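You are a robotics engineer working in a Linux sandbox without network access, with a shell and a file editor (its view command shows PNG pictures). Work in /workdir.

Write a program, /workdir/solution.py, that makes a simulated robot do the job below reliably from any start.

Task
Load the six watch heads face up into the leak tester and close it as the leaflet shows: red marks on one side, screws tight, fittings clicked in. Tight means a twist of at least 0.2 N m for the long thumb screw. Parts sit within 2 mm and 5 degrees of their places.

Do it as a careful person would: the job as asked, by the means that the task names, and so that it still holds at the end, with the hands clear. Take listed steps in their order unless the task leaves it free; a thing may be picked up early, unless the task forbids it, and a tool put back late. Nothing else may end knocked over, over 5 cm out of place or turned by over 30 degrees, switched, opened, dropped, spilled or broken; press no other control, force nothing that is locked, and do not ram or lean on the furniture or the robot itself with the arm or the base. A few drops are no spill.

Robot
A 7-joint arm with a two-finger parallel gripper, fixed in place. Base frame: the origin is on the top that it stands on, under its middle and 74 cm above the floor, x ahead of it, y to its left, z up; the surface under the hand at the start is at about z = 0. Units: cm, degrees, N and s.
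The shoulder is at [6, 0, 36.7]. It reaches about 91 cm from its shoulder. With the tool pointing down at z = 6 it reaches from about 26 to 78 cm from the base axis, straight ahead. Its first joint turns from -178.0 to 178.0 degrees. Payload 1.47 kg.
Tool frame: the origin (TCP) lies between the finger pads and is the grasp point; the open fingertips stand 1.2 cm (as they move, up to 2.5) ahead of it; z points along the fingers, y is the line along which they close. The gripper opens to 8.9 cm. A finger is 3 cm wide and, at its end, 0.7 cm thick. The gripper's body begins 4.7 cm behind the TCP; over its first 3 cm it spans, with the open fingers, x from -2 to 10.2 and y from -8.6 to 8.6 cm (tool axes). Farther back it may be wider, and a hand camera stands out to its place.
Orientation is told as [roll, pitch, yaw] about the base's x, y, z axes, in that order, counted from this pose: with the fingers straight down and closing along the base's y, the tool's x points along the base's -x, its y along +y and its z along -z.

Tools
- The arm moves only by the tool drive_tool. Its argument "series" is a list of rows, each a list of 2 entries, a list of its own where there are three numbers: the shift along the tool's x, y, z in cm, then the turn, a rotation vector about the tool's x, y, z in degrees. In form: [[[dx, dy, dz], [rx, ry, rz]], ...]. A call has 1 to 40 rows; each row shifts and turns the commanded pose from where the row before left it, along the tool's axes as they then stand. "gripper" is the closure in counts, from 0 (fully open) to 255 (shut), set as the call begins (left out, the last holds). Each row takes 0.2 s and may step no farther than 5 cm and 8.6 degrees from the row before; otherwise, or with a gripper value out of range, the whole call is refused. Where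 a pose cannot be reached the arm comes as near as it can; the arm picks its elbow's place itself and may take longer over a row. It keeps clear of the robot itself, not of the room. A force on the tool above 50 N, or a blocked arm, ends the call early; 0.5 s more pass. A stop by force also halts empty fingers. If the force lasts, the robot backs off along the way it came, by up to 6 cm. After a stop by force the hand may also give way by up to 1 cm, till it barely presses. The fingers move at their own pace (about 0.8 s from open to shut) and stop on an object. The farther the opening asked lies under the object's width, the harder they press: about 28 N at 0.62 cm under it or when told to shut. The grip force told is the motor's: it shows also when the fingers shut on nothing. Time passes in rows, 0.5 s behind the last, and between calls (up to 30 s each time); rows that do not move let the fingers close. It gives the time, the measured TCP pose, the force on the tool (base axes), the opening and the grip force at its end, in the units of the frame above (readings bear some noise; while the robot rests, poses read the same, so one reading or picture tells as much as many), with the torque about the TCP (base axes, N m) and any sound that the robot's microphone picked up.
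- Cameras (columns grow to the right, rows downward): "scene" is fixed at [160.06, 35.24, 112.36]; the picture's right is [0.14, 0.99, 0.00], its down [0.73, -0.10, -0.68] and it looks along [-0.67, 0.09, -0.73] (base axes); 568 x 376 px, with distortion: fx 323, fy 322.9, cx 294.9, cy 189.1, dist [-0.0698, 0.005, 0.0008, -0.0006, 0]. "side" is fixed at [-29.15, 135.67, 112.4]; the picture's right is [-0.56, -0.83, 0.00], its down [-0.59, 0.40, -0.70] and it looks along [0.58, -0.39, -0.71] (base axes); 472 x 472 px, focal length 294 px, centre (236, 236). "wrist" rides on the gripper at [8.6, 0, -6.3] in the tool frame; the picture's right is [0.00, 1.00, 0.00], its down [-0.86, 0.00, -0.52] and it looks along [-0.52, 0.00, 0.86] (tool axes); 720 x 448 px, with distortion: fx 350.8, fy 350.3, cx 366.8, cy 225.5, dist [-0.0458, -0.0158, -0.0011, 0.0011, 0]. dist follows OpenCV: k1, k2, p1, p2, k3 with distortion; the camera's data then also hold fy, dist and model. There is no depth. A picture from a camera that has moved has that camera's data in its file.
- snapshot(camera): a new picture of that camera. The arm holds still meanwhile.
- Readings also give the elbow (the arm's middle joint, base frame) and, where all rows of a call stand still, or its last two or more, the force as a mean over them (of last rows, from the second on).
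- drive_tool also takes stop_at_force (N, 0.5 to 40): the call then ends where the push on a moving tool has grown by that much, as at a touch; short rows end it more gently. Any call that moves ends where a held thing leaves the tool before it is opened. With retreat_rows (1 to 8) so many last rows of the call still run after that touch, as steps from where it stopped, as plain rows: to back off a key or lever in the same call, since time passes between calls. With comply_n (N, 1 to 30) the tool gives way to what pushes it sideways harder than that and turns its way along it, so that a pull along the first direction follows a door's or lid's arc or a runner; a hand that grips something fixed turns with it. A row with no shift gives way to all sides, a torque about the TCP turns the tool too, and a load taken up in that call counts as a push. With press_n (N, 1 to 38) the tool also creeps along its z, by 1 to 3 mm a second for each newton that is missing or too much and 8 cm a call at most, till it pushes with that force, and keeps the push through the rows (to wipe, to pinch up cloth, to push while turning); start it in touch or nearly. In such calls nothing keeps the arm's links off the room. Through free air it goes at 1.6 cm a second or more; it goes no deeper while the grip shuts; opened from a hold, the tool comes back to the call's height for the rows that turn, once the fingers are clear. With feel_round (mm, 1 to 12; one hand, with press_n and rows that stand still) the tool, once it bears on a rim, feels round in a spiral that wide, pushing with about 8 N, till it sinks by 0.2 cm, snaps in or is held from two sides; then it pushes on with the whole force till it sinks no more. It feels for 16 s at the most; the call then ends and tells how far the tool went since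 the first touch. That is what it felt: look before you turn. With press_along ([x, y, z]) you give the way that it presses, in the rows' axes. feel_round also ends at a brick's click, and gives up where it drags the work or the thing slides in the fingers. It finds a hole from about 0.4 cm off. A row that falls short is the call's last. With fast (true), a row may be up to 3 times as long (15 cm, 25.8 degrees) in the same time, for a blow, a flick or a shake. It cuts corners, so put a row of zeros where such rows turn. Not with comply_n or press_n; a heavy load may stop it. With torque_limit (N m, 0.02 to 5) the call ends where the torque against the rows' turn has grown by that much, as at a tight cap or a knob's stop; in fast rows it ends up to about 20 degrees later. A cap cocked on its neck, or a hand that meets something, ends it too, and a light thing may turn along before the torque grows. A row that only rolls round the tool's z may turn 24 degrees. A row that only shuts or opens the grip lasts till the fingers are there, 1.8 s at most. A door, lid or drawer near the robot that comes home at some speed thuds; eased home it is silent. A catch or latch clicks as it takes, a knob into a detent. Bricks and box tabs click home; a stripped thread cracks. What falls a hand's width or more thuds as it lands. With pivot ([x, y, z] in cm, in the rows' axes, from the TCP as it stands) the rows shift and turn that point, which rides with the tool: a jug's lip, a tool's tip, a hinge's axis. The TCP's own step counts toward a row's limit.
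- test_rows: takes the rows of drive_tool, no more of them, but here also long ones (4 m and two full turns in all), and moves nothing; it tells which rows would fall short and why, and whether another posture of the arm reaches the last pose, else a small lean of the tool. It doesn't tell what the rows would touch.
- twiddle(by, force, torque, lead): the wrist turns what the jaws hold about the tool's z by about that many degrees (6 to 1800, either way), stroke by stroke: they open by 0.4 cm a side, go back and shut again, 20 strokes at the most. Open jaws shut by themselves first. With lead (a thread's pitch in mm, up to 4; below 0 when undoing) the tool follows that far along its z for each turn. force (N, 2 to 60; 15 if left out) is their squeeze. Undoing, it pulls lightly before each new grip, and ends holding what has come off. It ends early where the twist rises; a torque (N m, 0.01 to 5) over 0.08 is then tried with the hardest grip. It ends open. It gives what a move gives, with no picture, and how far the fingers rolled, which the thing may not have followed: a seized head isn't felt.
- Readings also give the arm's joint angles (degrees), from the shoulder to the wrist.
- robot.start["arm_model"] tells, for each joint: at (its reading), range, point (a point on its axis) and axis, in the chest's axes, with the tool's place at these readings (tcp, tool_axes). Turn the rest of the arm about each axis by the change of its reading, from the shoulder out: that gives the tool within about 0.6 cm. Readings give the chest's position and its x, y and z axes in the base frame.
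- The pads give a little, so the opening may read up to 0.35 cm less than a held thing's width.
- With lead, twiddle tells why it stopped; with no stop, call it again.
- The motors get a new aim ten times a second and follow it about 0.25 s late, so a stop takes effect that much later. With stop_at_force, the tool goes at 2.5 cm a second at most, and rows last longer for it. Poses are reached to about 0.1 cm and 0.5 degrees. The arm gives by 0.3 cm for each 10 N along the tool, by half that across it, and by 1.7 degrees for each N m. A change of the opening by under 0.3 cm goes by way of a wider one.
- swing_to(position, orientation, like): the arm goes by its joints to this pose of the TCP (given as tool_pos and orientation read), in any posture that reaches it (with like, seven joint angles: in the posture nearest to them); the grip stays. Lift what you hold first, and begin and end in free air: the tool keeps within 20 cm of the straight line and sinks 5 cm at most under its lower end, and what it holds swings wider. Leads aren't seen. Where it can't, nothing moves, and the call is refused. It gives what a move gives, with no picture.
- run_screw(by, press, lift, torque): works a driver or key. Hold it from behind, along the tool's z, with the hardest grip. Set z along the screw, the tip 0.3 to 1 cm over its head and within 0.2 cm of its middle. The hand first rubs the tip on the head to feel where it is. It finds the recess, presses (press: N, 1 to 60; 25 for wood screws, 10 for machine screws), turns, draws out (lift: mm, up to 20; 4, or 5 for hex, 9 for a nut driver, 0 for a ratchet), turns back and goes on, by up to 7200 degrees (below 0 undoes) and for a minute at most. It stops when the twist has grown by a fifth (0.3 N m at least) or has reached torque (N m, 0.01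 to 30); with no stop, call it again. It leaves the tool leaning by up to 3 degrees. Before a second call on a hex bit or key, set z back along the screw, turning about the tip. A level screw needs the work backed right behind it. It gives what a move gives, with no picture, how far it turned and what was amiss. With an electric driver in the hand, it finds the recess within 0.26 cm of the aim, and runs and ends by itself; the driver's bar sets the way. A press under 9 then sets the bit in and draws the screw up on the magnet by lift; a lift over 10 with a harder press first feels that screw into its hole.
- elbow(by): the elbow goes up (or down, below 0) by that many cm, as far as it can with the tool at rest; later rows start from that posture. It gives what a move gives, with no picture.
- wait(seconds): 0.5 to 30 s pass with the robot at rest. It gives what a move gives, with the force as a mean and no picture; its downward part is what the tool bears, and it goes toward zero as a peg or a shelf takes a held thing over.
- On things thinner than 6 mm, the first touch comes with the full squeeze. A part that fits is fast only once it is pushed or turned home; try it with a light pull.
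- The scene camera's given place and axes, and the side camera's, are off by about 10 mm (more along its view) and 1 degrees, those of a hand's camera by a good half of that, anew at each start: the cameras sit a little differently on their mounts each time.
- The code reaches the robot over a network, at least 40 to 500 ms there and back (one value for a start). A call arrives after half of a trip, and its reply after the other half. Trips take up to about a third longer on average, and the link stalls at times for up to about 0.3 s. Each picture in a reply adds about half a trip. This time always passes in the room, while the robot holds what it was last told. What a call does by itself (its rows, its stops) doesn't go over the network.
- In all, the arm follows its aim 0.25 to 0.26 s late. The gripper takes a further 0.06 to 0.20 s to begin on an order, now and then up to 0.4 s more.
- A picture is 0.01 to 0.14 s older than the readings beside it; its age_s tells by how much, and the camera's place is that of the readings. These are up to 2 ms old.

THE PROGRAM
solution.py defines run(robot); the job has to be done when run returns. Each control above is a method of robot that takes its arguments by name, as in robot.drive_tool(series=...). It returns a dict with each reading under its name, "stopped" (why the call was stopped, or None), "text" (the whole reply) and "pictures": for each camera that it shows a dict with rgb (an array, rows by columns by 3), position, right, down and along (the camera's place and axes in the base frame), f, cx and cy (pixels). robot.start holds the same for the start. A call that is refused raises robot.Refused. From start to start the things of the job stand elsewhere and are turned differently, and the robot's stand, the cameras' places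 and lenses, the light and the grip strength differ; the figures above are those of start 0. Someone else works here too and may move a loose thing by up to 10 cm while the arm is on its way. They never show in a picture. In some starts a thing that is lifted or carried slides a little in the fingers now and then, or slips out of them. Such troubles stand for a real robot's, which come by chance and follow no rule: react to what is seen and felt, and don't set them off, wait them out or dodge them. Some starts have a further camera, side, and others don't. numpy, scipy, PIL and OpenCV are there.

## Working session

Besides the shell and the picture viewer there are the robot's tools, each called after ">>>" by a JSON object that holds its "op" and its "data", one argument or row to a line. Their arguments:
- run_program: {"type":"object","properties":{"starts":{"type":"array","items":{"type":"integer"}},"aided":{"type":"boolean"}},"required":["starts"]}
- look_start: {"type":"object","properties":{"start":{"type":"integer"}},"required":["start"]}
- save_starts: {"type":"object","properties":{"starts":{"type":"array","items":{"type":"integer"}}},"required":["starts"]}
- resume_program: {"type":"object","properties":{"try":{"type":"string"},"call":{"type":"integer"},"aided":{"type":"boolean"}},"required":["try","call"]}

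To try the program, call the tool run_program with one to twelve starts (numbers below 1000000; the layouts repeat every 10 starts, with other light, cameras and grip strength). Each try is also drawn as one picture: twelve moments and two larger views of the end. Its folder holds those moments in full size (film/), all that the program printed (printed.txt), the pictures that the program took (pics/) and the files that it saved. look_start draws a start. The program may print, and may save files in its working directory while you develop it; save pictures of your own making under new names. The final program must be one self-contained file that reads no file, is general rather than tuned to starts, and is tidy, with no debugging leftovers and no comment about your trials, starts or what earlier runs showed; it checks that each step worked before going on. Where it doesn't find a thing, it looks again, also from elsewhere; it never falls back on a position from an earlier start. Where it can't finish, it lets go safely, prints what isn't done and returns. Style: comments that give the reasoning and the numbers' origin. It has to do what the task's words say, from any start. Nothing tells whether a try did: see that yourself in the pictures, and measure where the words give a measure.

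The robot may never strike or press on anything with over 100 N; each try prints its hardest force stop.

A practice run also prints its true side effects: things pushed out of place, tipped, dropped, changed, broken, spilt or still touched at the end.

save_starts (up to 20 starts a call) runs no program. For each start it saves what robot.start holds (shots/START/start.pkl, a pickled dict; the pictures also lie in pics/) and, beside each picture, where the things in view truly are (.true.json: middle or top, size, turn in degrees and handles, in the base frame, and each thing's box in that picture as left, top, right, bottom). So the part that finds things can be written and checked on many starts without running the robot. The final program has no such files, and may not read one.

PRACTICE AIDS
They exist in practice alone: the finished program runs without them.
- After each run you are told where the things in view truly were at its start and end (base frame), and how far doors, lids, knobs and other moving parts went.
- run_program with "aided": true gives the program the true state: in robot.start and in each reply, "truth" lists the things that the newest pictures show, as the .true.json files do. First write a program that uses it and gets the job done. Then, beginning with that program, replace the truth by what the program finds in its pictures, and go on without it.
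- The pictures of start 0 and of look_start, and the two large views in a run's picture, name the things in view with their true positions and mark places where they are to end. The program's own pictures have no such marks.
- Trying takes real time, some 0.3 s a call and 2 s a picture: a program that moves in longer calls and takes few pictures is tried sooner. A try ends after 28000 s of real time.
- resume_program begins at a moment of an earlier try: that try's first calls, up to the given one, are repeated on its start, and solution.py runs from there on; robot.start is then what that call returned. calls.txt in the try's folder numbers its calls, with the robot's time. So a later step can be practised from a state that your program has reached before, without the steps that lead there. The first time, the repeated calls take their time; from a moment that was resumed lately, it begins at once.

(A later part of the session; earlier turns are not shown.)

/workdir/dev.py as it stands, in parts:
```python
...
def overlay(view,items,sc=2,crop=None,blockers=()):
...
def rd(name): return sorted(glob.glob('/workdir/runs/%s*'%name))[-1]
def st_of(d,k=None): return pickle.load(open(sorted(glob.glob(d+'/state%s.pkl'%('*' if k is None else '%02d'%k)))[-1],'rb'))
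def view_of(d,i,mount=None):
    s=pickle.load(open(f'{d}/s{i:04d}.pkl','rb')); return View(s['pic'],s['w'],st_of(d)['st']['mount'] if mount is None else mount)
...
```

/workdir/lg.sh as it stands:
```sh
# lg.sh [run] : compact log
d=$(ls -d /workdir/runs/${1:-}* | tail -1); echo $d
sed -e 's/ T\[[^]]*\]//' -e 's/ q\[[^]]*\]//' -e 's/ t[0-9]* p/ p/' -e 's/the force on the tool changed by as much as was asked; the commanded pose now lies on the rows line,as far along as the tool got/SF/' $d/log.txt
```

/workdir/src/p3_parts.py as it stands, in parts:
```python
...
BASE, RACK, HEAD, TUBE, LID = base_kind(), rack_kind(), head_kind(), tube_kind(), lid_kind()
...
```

View /workdir/v/m.png

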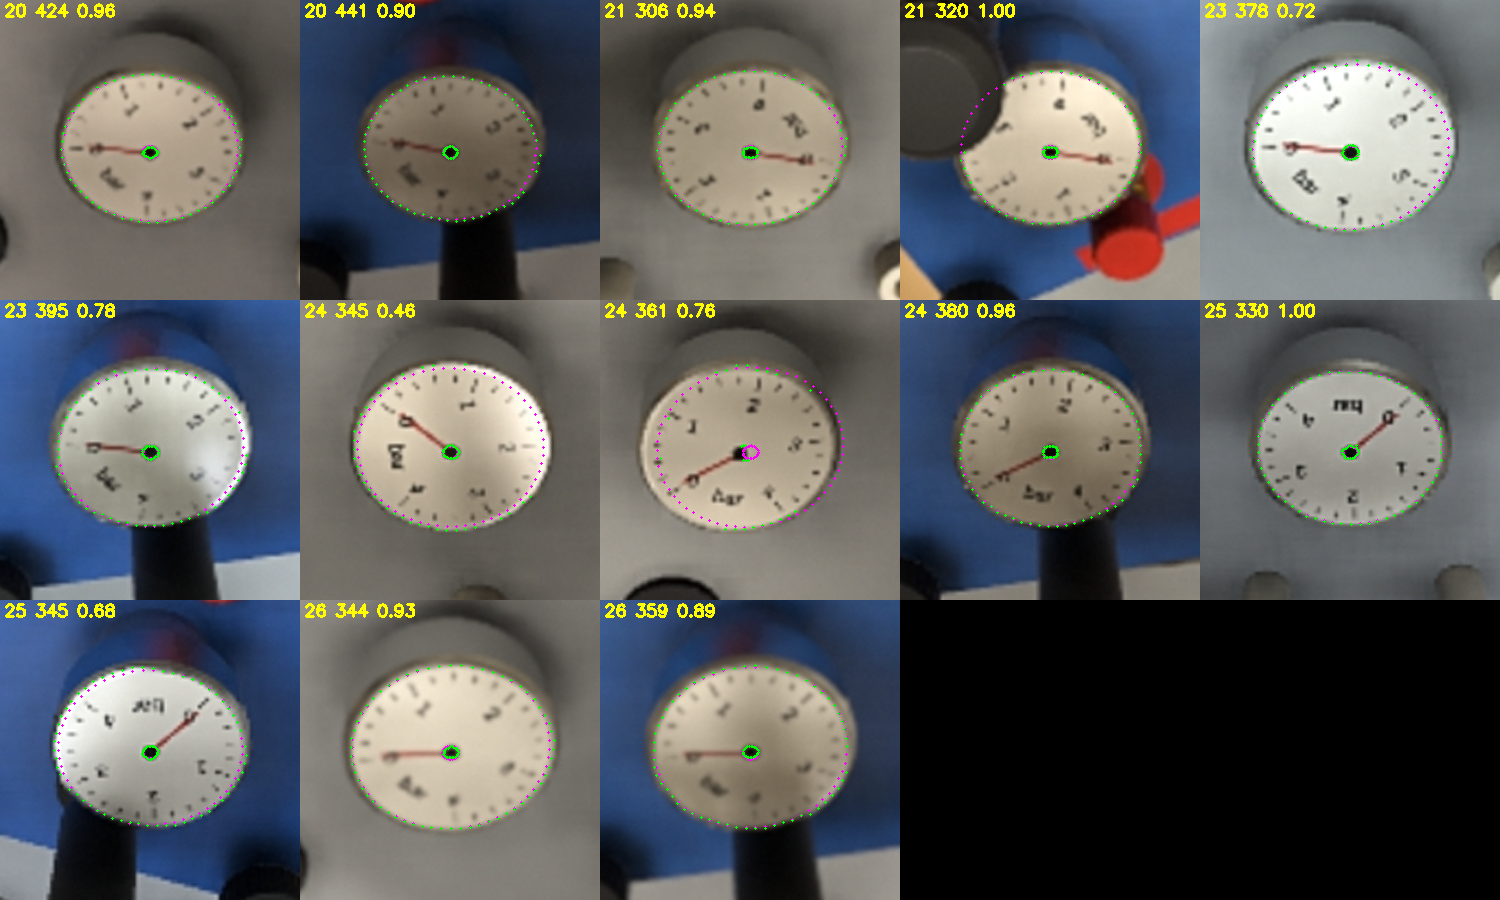

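```bash
cd /workdir && grep -E 'twidd|TURNED|spot thumb' runs/015_start2/log.txt | cut -c1-420 | head -50; grep -h 'SF' runs/018_start21/log.txt | head -2 | cut -c1-300; cat runs/018_start21/calls.txt | head -8 | cut -c1-200
```

```text
# spot thumb screw <[ 51.75 -29.06   0.8 ] y-0.0 l0.0 m1.00 n53> [ 0.   -0.05  0.  ]
# spot thumb screw <[ 39.35 -30.61   2.3 ] y-10.0 l0.0 m0.94 n52> [-0.02  0.01  0.  ]
# spot thumb screw <[ 57.36 -29.29   0.8 ] y-0.0 l0.0 m1.00 n52> [ 0.01 -0.03  0.  ]
# spot thumb screw <[ 28.56 -41.43   2.3 ] y-31.0 l0.0 m0.92 n53> [-0.   -0.01  0.  ]
# spot thumb screw <[ 62.94 -29.53   0.8 ] y-0.0 l0.0 m1.00 n53> [-0.01 -0.03  0.  ]
# spot thumb screw <[ 39.3  -41.45   2.3 ] y-20.1 l0.0 m0.83 n52> [-0.06 -0.02  0.  ]
# spot thumb screw <[ 68.5  -29.78   0.8 ] y-0.0 l0.0 m1.00 n53> [-0.04 -0.03  0.  ]
# spot thumb screw <[ 28.51 -30.64   2.3 ] y-20.3 l0.0 m1.00 n53> [-0.06 -0.02  0.  ]
# spot thumb screw <[ 39.3  -30.64   2.3 ] y-0.0 l0.0 m0.92 n53> [-0.05 -0.02  0.  ]
265 twidd {by: 1800,lead: 1.0,torque: 0.3} t549 p[39.38,-30.61,10.62] o[-0.8,-0.6,-63.7] F[0.2,-0.4,-0.2] T[-0.02,-0.02,0.01] w3.86 q[11,34,-52,130,45,36,170] fingers rolled: 1100.0 | strokes: 7
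266 twidd {by: 800.0,lead: 1.0,torque: 0.3} t608 p[39.39,-30.59,10.44] o[0.2,1.2,35.5] F[-0.1,1.0,-0.1] T[0.01,0.01,0.0] w3.86 q[-4,27,-36,131,29,31,82] fingers rolled: 800.0 | strokes: 6
# spot thumb screw <[ 39.3  -30.64   1.7 ] y-0.0 l0.0 m0.91 n53> [ 0.    0.   -0.07]
# TURNED (5.4, 5.4) 1900.00 False 1.70
# spot thumb screw <[ 28.52 -41.48   2.3 ] y-0.0 l0.0 m0.98 n53> [-0.04 -0.05  0.  ]
276 twidd {by: 1800,lead: 1.0,torque: 0.3} t684 p[28.53,-41.38,10.52] o[0.2,-0.2,-82.0] F[-0.4,0.7,-0.3] T[0.0,0.01,0.03] w3.86 q[-7,39,-54,125,51,42,166] fingers rolled: 1100.0 | strokes: 7
277 twidd {by: 1800,lead: 1.0,torque: 0.3} t744 p[28.53,-41.38,10.25] o[0.0,0.2,-82.6] F[-0.3,-0.5,1.2] T[-0.05,0.02,0.0] w3.88 q[-6,42,-56,124,53,44,165] fingers rolled: 900.0 | strokes: 6
278 twidd {by: 1600.0,lead: 1.0,torque: 0.3} t778 p[28.57,-41.52,10.18] o[0.1,-0.3,102.2] F[-1.1,-0.2,-0.2] T[0.0,-0.02,0.01] w3.88 q[-36,26,-24,127,21,31,1] fingers rolled: 234.0 | strokes: 4 | stopped: the twist at the wrist rose to the torque asked for
# spot thumb screw <[ 28.52 -41.48   1.73] y-0.0 l0.0 m0.92 n53> [0.   0.   0.05]
# TURNED (-5.4, -5.4) 2234.00 True 1.73
# spot thumb screw <[ 39.28 -30.63   1.7 ] y-0.0 l0.0 m0.89 n53> [-0.02  0.01  0.  ]
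288 twidd {by: 1800,lead: 1.0,torque: 0.3} t816 p[39.34,-30.66,10.09] o[0.3,0.0,82.9] F[-0.1,0.1,0.2] T[-0.02,0.0,0.05] w3.87 q[-28,22,-13,132,11,27,47] fingers rolled: 229.0 | strokes: 4 | stopped: the twist at the wrist rose to the torque asked for
# spot thumb screw <[ 39.28 -30.63   1.65] y-0.0 l0.0 m0.91 n53> [0.   0.   0.01]
# TURNED (5.4, 5.4) 229.00 True 1.65
# spot thumb screw <[ 39.29 -41.43   2.3 ] y-0.0 l0.0 m0.85 n53> [-0.01  0.02  0.  ]
298 twidd {by: 1800,lead: 1.0,torque: 0.3} t892 p[39.33,-41.45,10.5] o[0.4,-0.2,-61.4] F[0.7,-0.4,1.1] T[0.02,0.0,0.03] w3.83 q[-7,44,-48,111,47,46,160] fingers rolled: 1090.0 | strokes: 7
299 twidd {by: 1800,lead: 1.0,torque: 0.3} t951 p[39.34,-41.44,10.33] o[-0.3,-0.4,-61.8] F[0.9,-0.5,1.0] T[0.01,0.0,0.03] w3.83 q[-6,46,-49,111,48,46,160] fingers rolled: 900.0 | strokes: 6
300 twidd {by: 1610.0,lead: 1.0,torque: 0.3} t984 p[39.31,-41.39,10.28] o[0.1,0.4,95.9] F[0.1,-0.2,-0.4] T[-0.01,0.0,0.04] w3.83 q[-30,34,-22,114,20,36,20] fingers rolled: 184.0 | strokes: 4 | stopped: the twist at the wrist rose to the torque asked for
# spot thumb screw <[ 39.29 -41.43   1.67] y-0.0 l0.0 m0.79 n53> [ 0.    0.   -0.02]
# TURNED (5.4, -5.4) 2174.00 True 1.67
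# spot thumb screw <[ 28.52 -30.65   2.3 ] y-0.0 l0.0 m1.00 n53> [ 0.01 -0.01  0.  ]
310 twidd {by: 1800,lead: 1.0,torque: 0.3} t1059 p[28.49,-30.62,10.55] o[0.8,0.7,-74.1] F[-0.3,-0.3,-0.2] T[-0.01,-0.01,-0.02] w3.83 q[8,23,-57,144,44,30,168] fingers rolled: 1100.0 | strokes: 7
311 twidd {by: 1800,lead: 1.0,torque: 0.3} t1118 p[28.48,-30.62,10.31] o[0.6,0.2,-74.5] F[0.3,-0.2,0.9] T[-0.02,-0.02,0.02] w3.83 q[10,25,-58,144,47,30,166] fingers rolled: 900.0 | strokes: 6
312 twidd {by: 1600.0,lead: 1.0,torque: 0.3} t1150 p[28.48,-30.62,10.25] o[-0.3,-0.3,100.8] F[0.3,0.0,0.3] T[-0.01,-0.04,-0.01] w3.83 q[-23,14,-28,147,19,22,12] fingers rolled: 184.0 | strokes: 4 | stopped: the twist at the wrist rose to the torque asked for
# spot thumb screw <[ 28.52 -30.65   1.74] y-0.0 l0.0 m0.92 n53> [0.   0.   0.05]
# TURNED (-5.4, 5.4) 2184.00 True 1.74
# spot thumb screw <[ 28.5  -41.5    1.73] y-0.0 l0.0 m0.96 n53> [-0.02 -0.02  0.  ]
322 twidd {by: 360,lead: 1.0,torque: 0.3} t1175 p[28.54,-41.49,10.17] o[0.1,0.0,104.2] F[0.7,0.1,1.0] T[-0.03,0.0,-0.02] w3.83 q[-46,25,-15,128,13,29,5] fingers rolled: 1.0 | strokes: 2 | stopped: the twist at the wrist rose to the torque asked for
# spot thumb screw <[ 28.5  -41.5    1.78] y-0.0 l0.0 m0.89 n53> [0.   0.   0.04]
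# TURNED (-5.4, -5.4) 1.00 True 1.78
# spot thumb screw <[ 39.2  -30.61   1.65] y-0.0 l0.0 m0.92 n53> [-0.07  0.01  0.  ]
332 twidd {by: 360,lead: 1.0,torque: 0.3} t1199 p[39.19,-30.48,10.18] o[0.0,0.1,126.5] F[-0.7,0.7,0.7] T[0.01,-0.03,0.01] w3.87 q[-47,21,4,133,-3,26,13] fingers rolled: 2.0 | strokes: 2 | stopped: the twist at the wrist rose to the torque asked for
# spot thumb screw <[ 39.2  -30.61   1.66] y-0.0 l0.0 m0.89 n53> [0.   0.   0.01]
# TURNED (5.4, 5.4) 2.00 True 1.66
# spot thumb screw <[ 39.28 -41.42   1.67] y-0.0 l0.0 m0.87 n53> [-0.01  0.01  0.  ]
342 twidd {by: 360,lead: 1.0,torque: 0.3} t1224 p[39.31,-41.4,10.08] o[-0.1,-0.1,117.4] F[-0.1,-0.2,0.5] T[0.0,0.03,-0.02] w3.85 q[-45,32,-7,114,6,34,7] fingers rolled: 2.0 | strokes: 2 | stopped: the twist at the wrist rose to the torque asked for
# spot thumb screw <[ 39.28 -41.42   1.71] y-0.0 l0.0 m0.79 n53> [0.   0.   0.04]
# TURNED (5.4, -5.4) 2.00 True 1.71
39 drive {n14,sf4} t74 p[34.02,-36.02,4.33] o[0.0,0.1,120.1] F[1.0,0.1,0.1] T[-0.02,-0.02,-0.05] w1.62 q[-57,31,4,130,-6,18,12] stopped in row 14: SF
54 drive {n10,sf4} t98 p[34.05,-33.31,4.25] o[0.0,0.4,120.6] F[0.3,-0.1,0.0] T[0.01,0.0,-0.01] w3.95 q[-53,29,3,135,-5,16,14] stopped in row 9: SF
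1 0.8 s drive_tool
2 3.2 s swing_to
3 3.2 s snapshot
4 7.4 s drive_tool
5 7.5 s snapshot
6 10.5 s drive_tool
7 10.6 s snapshot
8 15.0 s drive_tool
```

```bash
cd /workdir && sh lg.sh 018_start21 | sed -n '/STEP 12/,/STEP 14/p' | cut -c1-170; sh lg.sh 018_start21 | sed -n '/STEP 16/,/STEP 18/p' | cut -c1-190
```

```text
# === STEP 12 drop_screw  call 187
188 drive {n9} p[51.81,-29.19,14.9] o[0.1,0.3,150.4] F[0.2,0.1,-0.5] w8.89 
189 elbow {by: 20} p[51.79,-29.2,14.91] o[0.1,0.3,150.4] F[0.0,0.2,-0.9] w8.89 OOR: row 1
190 snap
# spot thumb screw <[ 51.78 -29.3    0.8 ] y-0.0 l0.0 m1.00 n54> [ 0.04 -0.03  0.  ]
191 drive {n1,g147} p[51.79,-29.2,14.9] o[0.1,0.3,150.4] F[0.3,-0.5,0.2] w3.79 
192 drive {n1} p[51.81,-29.26,11.39] o[0.1,0.3,150.4] F[0.3,-0.4,0.7] w3.79 
193 drive {n7,sf6} p[51.79,-29.27,8.91] o[0.1,0.3,150.4] F[1.5,-1.0,-0.4] w3.79 
194 drive {n1,g255} p[51.78,-29.26,8.91] o[0.1,0.3,150.4] F[-0.9,-0.3,-0.1] w2.56 
195 drive {n8} p[51.74,-29.22,15.97] o[0.1,0.3,150.4] F[0.3,0.3,0.4] w2.56 
196 drive {n7} p[39.32,-30.56,16.9] o[-0.1,0.3,141.1] F[-0.3,0.6,-0.4] w2.56 
197 snap
#T long thumb screw [39.4, -30.6, 12.3] yaw -12.0 tilt 0 z [8.8, 15.9]
# held <[ 39.33 -30.54   8.8 ] y-9.4 l0.2 m0.98 n81> [0.04 0.03 0.  ] [ 0.   -0.33  0.  ]
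# holder lid <[ 34.09 -35.99   5.6 ] y0.5 l0.0 m0.89 n228> [0.05 0.01 0.  ]
198 drive {n3} p[39.33,-30.54,15.65] o[0.3,0.7,141.1] F[-0.1,0.3,-0.6] w2.56 
199 drive {n1} p[39.42,-30.51,15.63] o[0.3,0.7,141.1] F[0.0,1.2,0.1] w2.56 
# sink [-0.   -0.03  1.52]
200 drive {n20,sf4} p[39.4,-30.5,13.67] o[0.3,0.7,141.1] F[0.9,0.3,0.0] w2.56 
# sink [-0.02 -0.02 -0.44]
201 drive {n6} p[39.41,-30.53,10.83] o[0.0,1.0,141.1] F[0.1,0.3,0.3] w2.56 
202 drive {n1,g147} p[39.41,-30.52,10.83] o[0.0,1.0,141.1] F[-0.1,0.1,0.6] w3.83 
203 drive {n3} p[39.41,-30.49,13.23] o[0.0,1.1,141.1] F[-0.8,-0.4,0.3] w3.83 
204 drive {n3,g0} p[39.38,-30.45,17.29] o[0.0,1.2,141.1] F[-0.4,0.1,0.5] w8.87 
205 snap
#T long thumb screw [39.4, -30.6, 5.8] yaw -10.0 tilt 0 z [2.3, 9.4]
# spot tester base <[ 33.99 -35.99   0.  ] y0.8 l0.0 m1.00 n2> [0. 0. 0.]
# spot tester base <[ 33.99 -35.96   0.  ] y0.3 l0.0 m1.00 n1> [0.   0.03 0.  ]
# spot thumb screw <[ 39.34 -30.55   2.27] y-9.6 l0.0 m1.00 n54> [-0.02  0.02 -0.03]
# spot thumb screw <[ 39.36 -30.56   2.3 ] y-9.6 l0.0 m1.00 n54> [ 0.02 -0.01  0.  ]
206 snap
# spot lid <[ 34.08 -36.     5.6 ] y0.3 l0.0 m0.91 n229> [0.03 0.   0.  ]
# === STEP 13 drop_screw  call 206
207 drive {n8} p[57.41,-29.43,14.9] o[0.0,0.1,150.0] F[0.4,0.9,0.0] w8.87 
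208 elbow {by: 20} p[57.4,-29.44,14.9] o[0.0,0.1,150.0] F[0.2,-0.5,0.2] w8.87 OOR: row 1
209 snap
# spot thumb screw <[ 57.39 -29.59   0.8 ] y-0.0 l0.0 m1.00 n53> [ 0.04 -0.04  0.  ]
210 drive {n1,g147} p[57.4,-29.44,14.9] o[0.0,0.1,150.0] F[0.1,-0.8,-0.2] w3.77 
211 drive {n1} p[57.41,-29.62,11.49] o[0.0,0.1,150.0] F[-0.6,-0.7,-0.1] w3.77 
212 drive {n7,sf6} p[57.46,-29.6,8.82] o[0.0,0.1,150.0] F[0.2,-0.4,-0.8] w3.77 
213 drive {n1,g255} p[57.47,-29.6,8.83] o[0.0,0.1,150.0] F[-0.3,0.1,0.3] w2.58 
214 drive {n8} p[57.34,-29.57,15.87] o[0.0,0.1,150.0] F[0.0,-0.4,-0.8] w2.58 
215 drive {n12} p[28.7,-41.48,16.65] o[-0.1,0.6,120.3] F[-0.7,-0.3,-0.8] w2.58 
216 snap
#T long thumb screw [28.7, -41.5, 12.2] yaw -32.0 tilt 1 z [8.6, 15.7]
# held <[ 28.7  -41.4    8.63] y-29.7 l0.0 m0.96 n82> [ 0.07  0.01 -0.01] [-0.   -0.61  0.  ]
# holder lid <[ 34.08 -35.97   5.6 ] y0.2 l0.0 m1.00 n158> [0.01 0.02 0.  ]
217 drive {n3} p[28.78,-41.51,15.48] o[0.1,1.0,120.4] F[-0.1,0.3,0.3] w2.58 
# sink [ 0.05 -0.08  1.44]
218 drive {n19,sf4} p[28.8,-41.54,13.65] o[0.1,1.0,120.4] F[-0.7,1.0,0.4] w2.58 
# sink [ 0.07 -0.11 -0.39]
219 drive {n6} p[28.69,-41.49,10.59] o[0.0,1.0,120.4] F[1.2,0.1,-0.2] w2.58 
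220 drive {n1,g147} p[28.7,-41.48,10.7] o[0.1,1.0,120.4] F[0.2,0.0,0.2] w3.71 
221 drive {n3} p[28.69,-41.52,13.22] o[0.0,1.1,120.3] F[0.0,0.1,0.1] w3.71 
222 drive {n3,g0} p[28.68,-41.51,17.16] o[0.0,1.1,120.4] F[-0.6,-0.7,0.0] w8.86 
223 snap
#T long thumb screw [28.6, -41.4, 5.8] yaw -16.0 tilt 0 z [2.3, 9.4]
# spot tester base <[ 33.78 -35.98   0.  ] y1.6 l0.0 m1.00 n2> [-0.21  0.01  0.  ]
# spot tester base <[ 34.09 -36.     0.  ] y-1.2 l0.0 m1.00 n3> [ 0.1  -0.01  0.  ]
# spot thumb screw <[ 28.56 -41.34   2.27] y-29.7 l0.0 m0.98 n53> [-0.05  0.07 -0.03]
# spot thumb screw <[ 28.57 -41.35   2.3 ] y-29.7 l0.0 m0.98 n53> [ 0.01 -0.01  0.  ]
224 snap
# spot lid <[ 34.03 -36.     5.6 ] y0.2 l0.0 m1.00 n222> [-0.04 -0.    0.  ]
# === STEP 14 drop_screw  call 224
# === STEP 16 click_in hand pump call 263
264 snap
# spot lid <[ 34.01 -36.02   5.6 ] y-0.2 l0.0 m1.00 n170> [ 0.   -0.01  0.  ]
265 drive {n14} p[67.16,-36.99,15.07] o[0.1,5.4,150.2] F[0.0,0.6,0.5] w8.89 
266 snap
# spot hand pump <[ 67.28 -37.08   0.8 ] y-0.0 l0.0 m0.87 n77> [-0.02 -0.01  0.  ]
267 drive {n1,g152} p[67.15,-37.01,15.06] o[0.1,5.4,150.1] F[0.4,0.1,0.0] w3.58 
268 drive {n1} p[67.24,-37.07,11.66] o[0.1,5.4,150.2] F[-0.1,0.1,-0.3] w3.58 
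269 drive {n7,sf6} p[67.12,-37.01,9.01] o[0.1,5.4,150.1] F[-0.2,0.1,0.1] w3.58 
270 drive {n1,g255} p[67.16,-37.02,8.93] o[0.1,5.5,150.2] F[-0.8,0.0,0.4] w2.37 
271 drive {n3} p[67.12,-36.99,10.92] o[0.1,5.5,150.1] F[-0.8,0.8,-1.2] w2.37 
272 drive {n13} p[37.97,-35.85,17.54] o[0.1,5.5,129.9] F[0.3,-0.1,-0.7] w2.37 
273 snap
# held <[ 37.97 -35.83   9.09] y-20.3 l1.2 m0.86 n63> [ 0.14 -0.   -0.31] [-0.   -1.24  0.  ]
# holder lid <[ 34.   -36.03   5.6 ] y-0.1 l0.0 m0.74 n143> [-0.01 -0.01  0.  ]
274 drive {n2} p[37.89,-35.89,16.64] o[0.2,6.9,130.0] F[0.1,1.4,-0.3] w2.37 
# sink [-0.02 -0.03  0.75]
275 drive {n12,sf4} p[37.96,-35.92,16.42] o[0.2,7.0,130.0] F[-0.2,1.5,0.6] w2.37 stopped in row 5: SF
# sink [ 0.06 -0.07  0.53]
276 drive {n10,sf4} p[37.99,-35.96,16.38] o[0.2,6.9,130.0] F[-0.9,-0.3,-0.1] w2.37 stopped in row 4: SF
# sink [ 0.08 -0.1   0.49]
277 drive {n10,press_n: 18,feel_round: 3} p[37.88,-35.93,15.53] o[0.1,7.0,130.0] F[-1.2,2.3,0.7] w2.37 the tool went since the first touch: [-0.03,0.05,-0.08] | heard: snap | stopped in row 
278 drive {n1} p[37.9,-35.94,15.53] o[0.1,7.0,130.0] F[-1.4,0.7,1.0] w2.37 
# pressed [ 0.01 -0.08 -0.36] ['snap']
279 drive {n6,sf4} p[37.89,-35.94,15.58] o[0.0,7.0,130.1] F[0.3,0.0,-3.9] w2.37 stopped in row 5: SF
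# pulled [ 0.02 -0.07 -0.31] True
280 drive {n1,g152} p[37.96,-35.98,15.68] o[0.0,7.1,130.1] F[0.0,0.4,-0.4] w3.6 
281 drive {n3} p[37.93,-35.89,18.16] o[0.0,7.1,130.1] F[0.2,-0.7,0.3] w3.6 
282 drive {n3,g0} p[37.93,-35.94,22.2] o[0.0,7.2,130.0] F[-0.4,0.2,0.2] w8.87 
283 snap
# spot tester base <[ 33.99 -36.05   0.  ] y0.8 l0.0 m1.00 n2> [ 0.   -0.07  0.  ]
# spot tester base <[ 33.99 -36.03   0.  ] y0.6 l0.0 m1.00 n2> [ 0.   -0.05  0.  ]
# spot hand pump <[ 38.02 -36.08   7.41] y-20.2 l0.0 m0.79 n75> [ 0.01 -0.05 -0.04]
# spot hand pump <[ 38.04 -36.09   7.45] y-20.2 l0.0 m0.79 n75> [ 0.01 -0.01  0.  ]
# === STEP 17 click_in bleed valve call 283
284 snap
# spot lid <[ 33.98 -36.06   5.6 ] y0.1 l0.0 m0.98 n167> [-0.03 -0.05  0.  ]
285 drive {n8} p[52.44,-36.32,10.74] o[0.0,0.0,140.3] F[0.1,0.0,-0.4] w8.87 
286 snap
# spot bleed valve <[ 52.34 -36.35   0.8 ] y-0.0 l0.0 m1.00 n54> [ 0.02 -0.04  0.  ]
287 drive {n1,g169} p[52.42,-36.32,10.73] o[0.0,0.0,140.3] F[-0.2,0.4,0.8] w2.93 
288 drive {n1} p[52.37,-36.27,7.34] o[0.0,-0.1,140.3] F[-0.4,-0.3,0.5] w2.93 
289 drive {n7,sf6} p[52.36,-36.37,4.85] o[0.0,0.0,140.3] F[1.0,1.0,-0.5] w2.93 
290 drive {n1,g255} p[52.33,-36.27,4.86] o[0.0,0.0,140.3] F[0.3,0.1,0.0] w1.76 
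291 drive {n3} p[52.33,-36.29,6.81] o[-0.1,0.0,140.3] F[-0.1,-0.6,-0.3] w1.76 
292 drive {n14} p[30.0,-35.98,13.8] o[0.2,-0.1,160.3] F[-0.2,-0.3,-0.1] w1.76 
293 snap
#T red bleed valve [30.1, -36.0, 11.2] yaw 17.0 tilt 2 z [9.7, 12.7]
# held <[ 30.06 -36.03   9.74] y20.0 l0.0 m1.00 n28> [ 0.01  0.03 -0.01] [ 0. -0. -0.]
# holder lid <[ 34.05 -36.09   5.6 ] y0.2 l0.0 m1.00 n107> [ 0.07 -0.03  0.  ]
294 drive {n3} p[29.98,-36.01,12.75] o[0.3,-0.1,160.4] F[0.0,0.2,0.3] w1.76 
# sink [ 0.03 -0.01  1.23]
295 drive {n17,sf4} p[29.97,-36.02,12.09] o[0.2,-0.1,160.4] F[0.1,-0.4,0.9] w1.76 stopped in row 10: SF
# sink [ 0.02 -0.01  0.57]
296 drive {n10,sf4} p[29.97,-36.02,12.08] o[0.2,-0.1,160.4] F[-0.3,0.5,-0.5] w1.76 stopped in row 4: SF
# sink [ 0.02 -0.01  0.56]
297 drive {n10,press_n: 18,feel_round: 3} p[30.04,-35.89,11.41] o[0.6,0.0,160.3] F[-0.9,-0.1,0.5] w1.76 the tool went since the first touch: [0.04,0.14,-0.54] | heard: snap | stopped in row 
298 drive {n1} p[30.04,-35.89,11.41] o[0.6,0.0,160.3] F[-1.4,-0.2,0.6] w1.76 
# pressed [ 0.09  0.09 -0.11] ['snap']
299 drive {n6,sf4} p[30.04,-35.9,11.91] o[0.6,0.0,160.3] F[0.2,-0.3,-3.9] w1.76 
# pulled [0.09 0.08 0.39] False
300 drive {n1,g169} p[30.04,-35.89,12.02] o[0.7,0.0,160.3] F[0.4,0.2,-0.4] w3.04 
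301 drive {n3} p[30.0,-35.83,14.5] o[0.7,0.0,160.3] F[0.5,0.7,0.4] w3.04 
302 drive {n2,g0} p[29.99,-35.87,18.49] o[0.4,0.0,160.3] F[0.4,-0.7,-0.8] w8.85 
303 snap
#T red bleed valve [30.0, -35.9, 8.9] yaw 16.0 tilt 2 z [7.4, 10.4]
# spot tester base <[ 33.99 -35.99   0.  ] y0.2 l0.0 m0.00 n0> [0. 0. 0.]
# spot tester base <[ 33.99 -35.99   0.  ] y0.2 l0.0 m0.00 n0> [0. 0. 0.]
# spot bleed valve <[ 30.01 -35.92   7.46] y20.1 l0.0 m0.67 n54> [0.03 0.14 0.01]
# spot bleed valve <[ 30.01 -35.92   7.45] y20.1 l0.0 m0.69 n55> [-0.  0.  0.]
# === STEP 18 click_in pressure gauge call 303
```

```bash
cd /workdir && sh lg.sh 018_start21 | sed -n '/STEP 14/,/STEP 15/p' | cut -c1-170 | sed -n '10,40p'; cat > t13.py <<'E'
from dev import *
d=rd('018_start21'); S=st_of(d,14)['st']
lid=[p[2]['frame'] for p in S['parts'] if p[2]['kind']=='lid'][0]
n=[int(l.split()[0]) for l in open(d+'/log.txt') if re.fullmatch(r'\d+ snap\n',l) and 226<int(l.split()[0])<240]; print(n)
v=view_of(d,n[1]); cv2.imwrite('v/m.png',overlay(v,[(LID.outline,lid)],sc=2))
E
python3 t13.py
```

```text
232 drive {n8} p[62.96,-29.75,15.99] o[0.1,0.3,150.1] F[-0.2,-0.3,-0.9] w2.53 
233 drive {n11} p[39.43,-41.28,16.58] o[-0.1,0.6,130.5] F[-0.7,0.1,0.6] w2.53 
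234 snap
#T long thumb screw [39.5, -41.4, 12.1] yaw -22.0 tilt 0 z [8.6, 15.7]
# held <[ 39.48 -41.31   8.59] y-19.6 l0.0 m1.00 n81> [ 0.04  0.04 -0.01] [-0.   -0.31  0.  ]
# holder lid <[ 33.8  -35.99   5.6 ] y0.2 l0.0 m0.63 n78> [-0.23  0.01  0.  ]
235 drive {n3} p[39.5,-41.22,15.43] o[0.1,1.0,130.6] F[1.1,-0.7,-0.4] w2.53 
236 drive {n1} p[39.51,-41.32,15.42] o[0.1,0.9,130.6] F[-0.3,-0.2,-0.3] w2.53 
237 drive {n1} p[39.49,-41.32,15.52] o[0.1,1.0,130.6] F[0.8,1.0,-0.7] w2.53 
# sink [ 0.08 -0.06  1.51]
238 drive {n20,sf4} p[39.48,-41.34,13.48] o[0.1,0.9,130.6] F[0.5,-0.5,-0.1] w2.53 
# sink [ 0.06 -0.07 -0.53]
239 drive {n6} p[39.49,-41.34,10.64] o[0.2,1.0,130.6] F[-0.2,1.1,-0.1] w2.53 
240 drive {n1} p[39.49,-41.34,10.64] o[0.1,1.0,130.6] F[-0.6,0.4,-0.2] w2.53 
241 drive {n1} p[39.36,-41.27,10.59] o[0.1,1.0,130.6] F[0.8,-0.3,0.6] w2.53 
242 drive {n1,g147} p[39.39,-41.28,10.59] o[0.1,1.0,130.6] F[-0.7,0.8,-0.9] w3.84 
243 drive {n3} p[39.4,-41.18,13.06] o[0.1,1.0,130.6] F[0.9,0.2,-0.1] w3.84 
244 drive {n2,g0} p[39.39,-41.25,17.03] o[-0.1,0.8,130.6] F[0.0,1.2,0.4] w8.87 
245 snap
#T long thumb screw [39.4, -41.4, 5.8] yaw -21.0 tilt 0 z [2.3, 9.4]
# spot tester base <[ 33.99 -35.99   0.  ] y0.2 l0.0 m0.00 n0> [0. 0. 0.]
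# spot tester base <[ 33.99 -35.99   0.  ] y0.2 l0.0 m0.00 n0> [0. 0. 0.]
# spot thumb screw <[ 39.35 -41.32   2.24] y-19.8 l0.0 m0.91 n53> [-0.06  0.04 -0.06]
# spot thumb screw <[ 39.37 -41.35   2.3 ] y-19.8 l0.0 m0.89 n53> [ 0.03 -0.02  0.  ]
246 snap
# spot lid <[ 34.03 -36.01   5.6 ] y0.0 l0.0 m0.78 n209> [-0.   -0.01  0.  ]
# === STEP 15 drop_screw  call 246
[227, 234]
```

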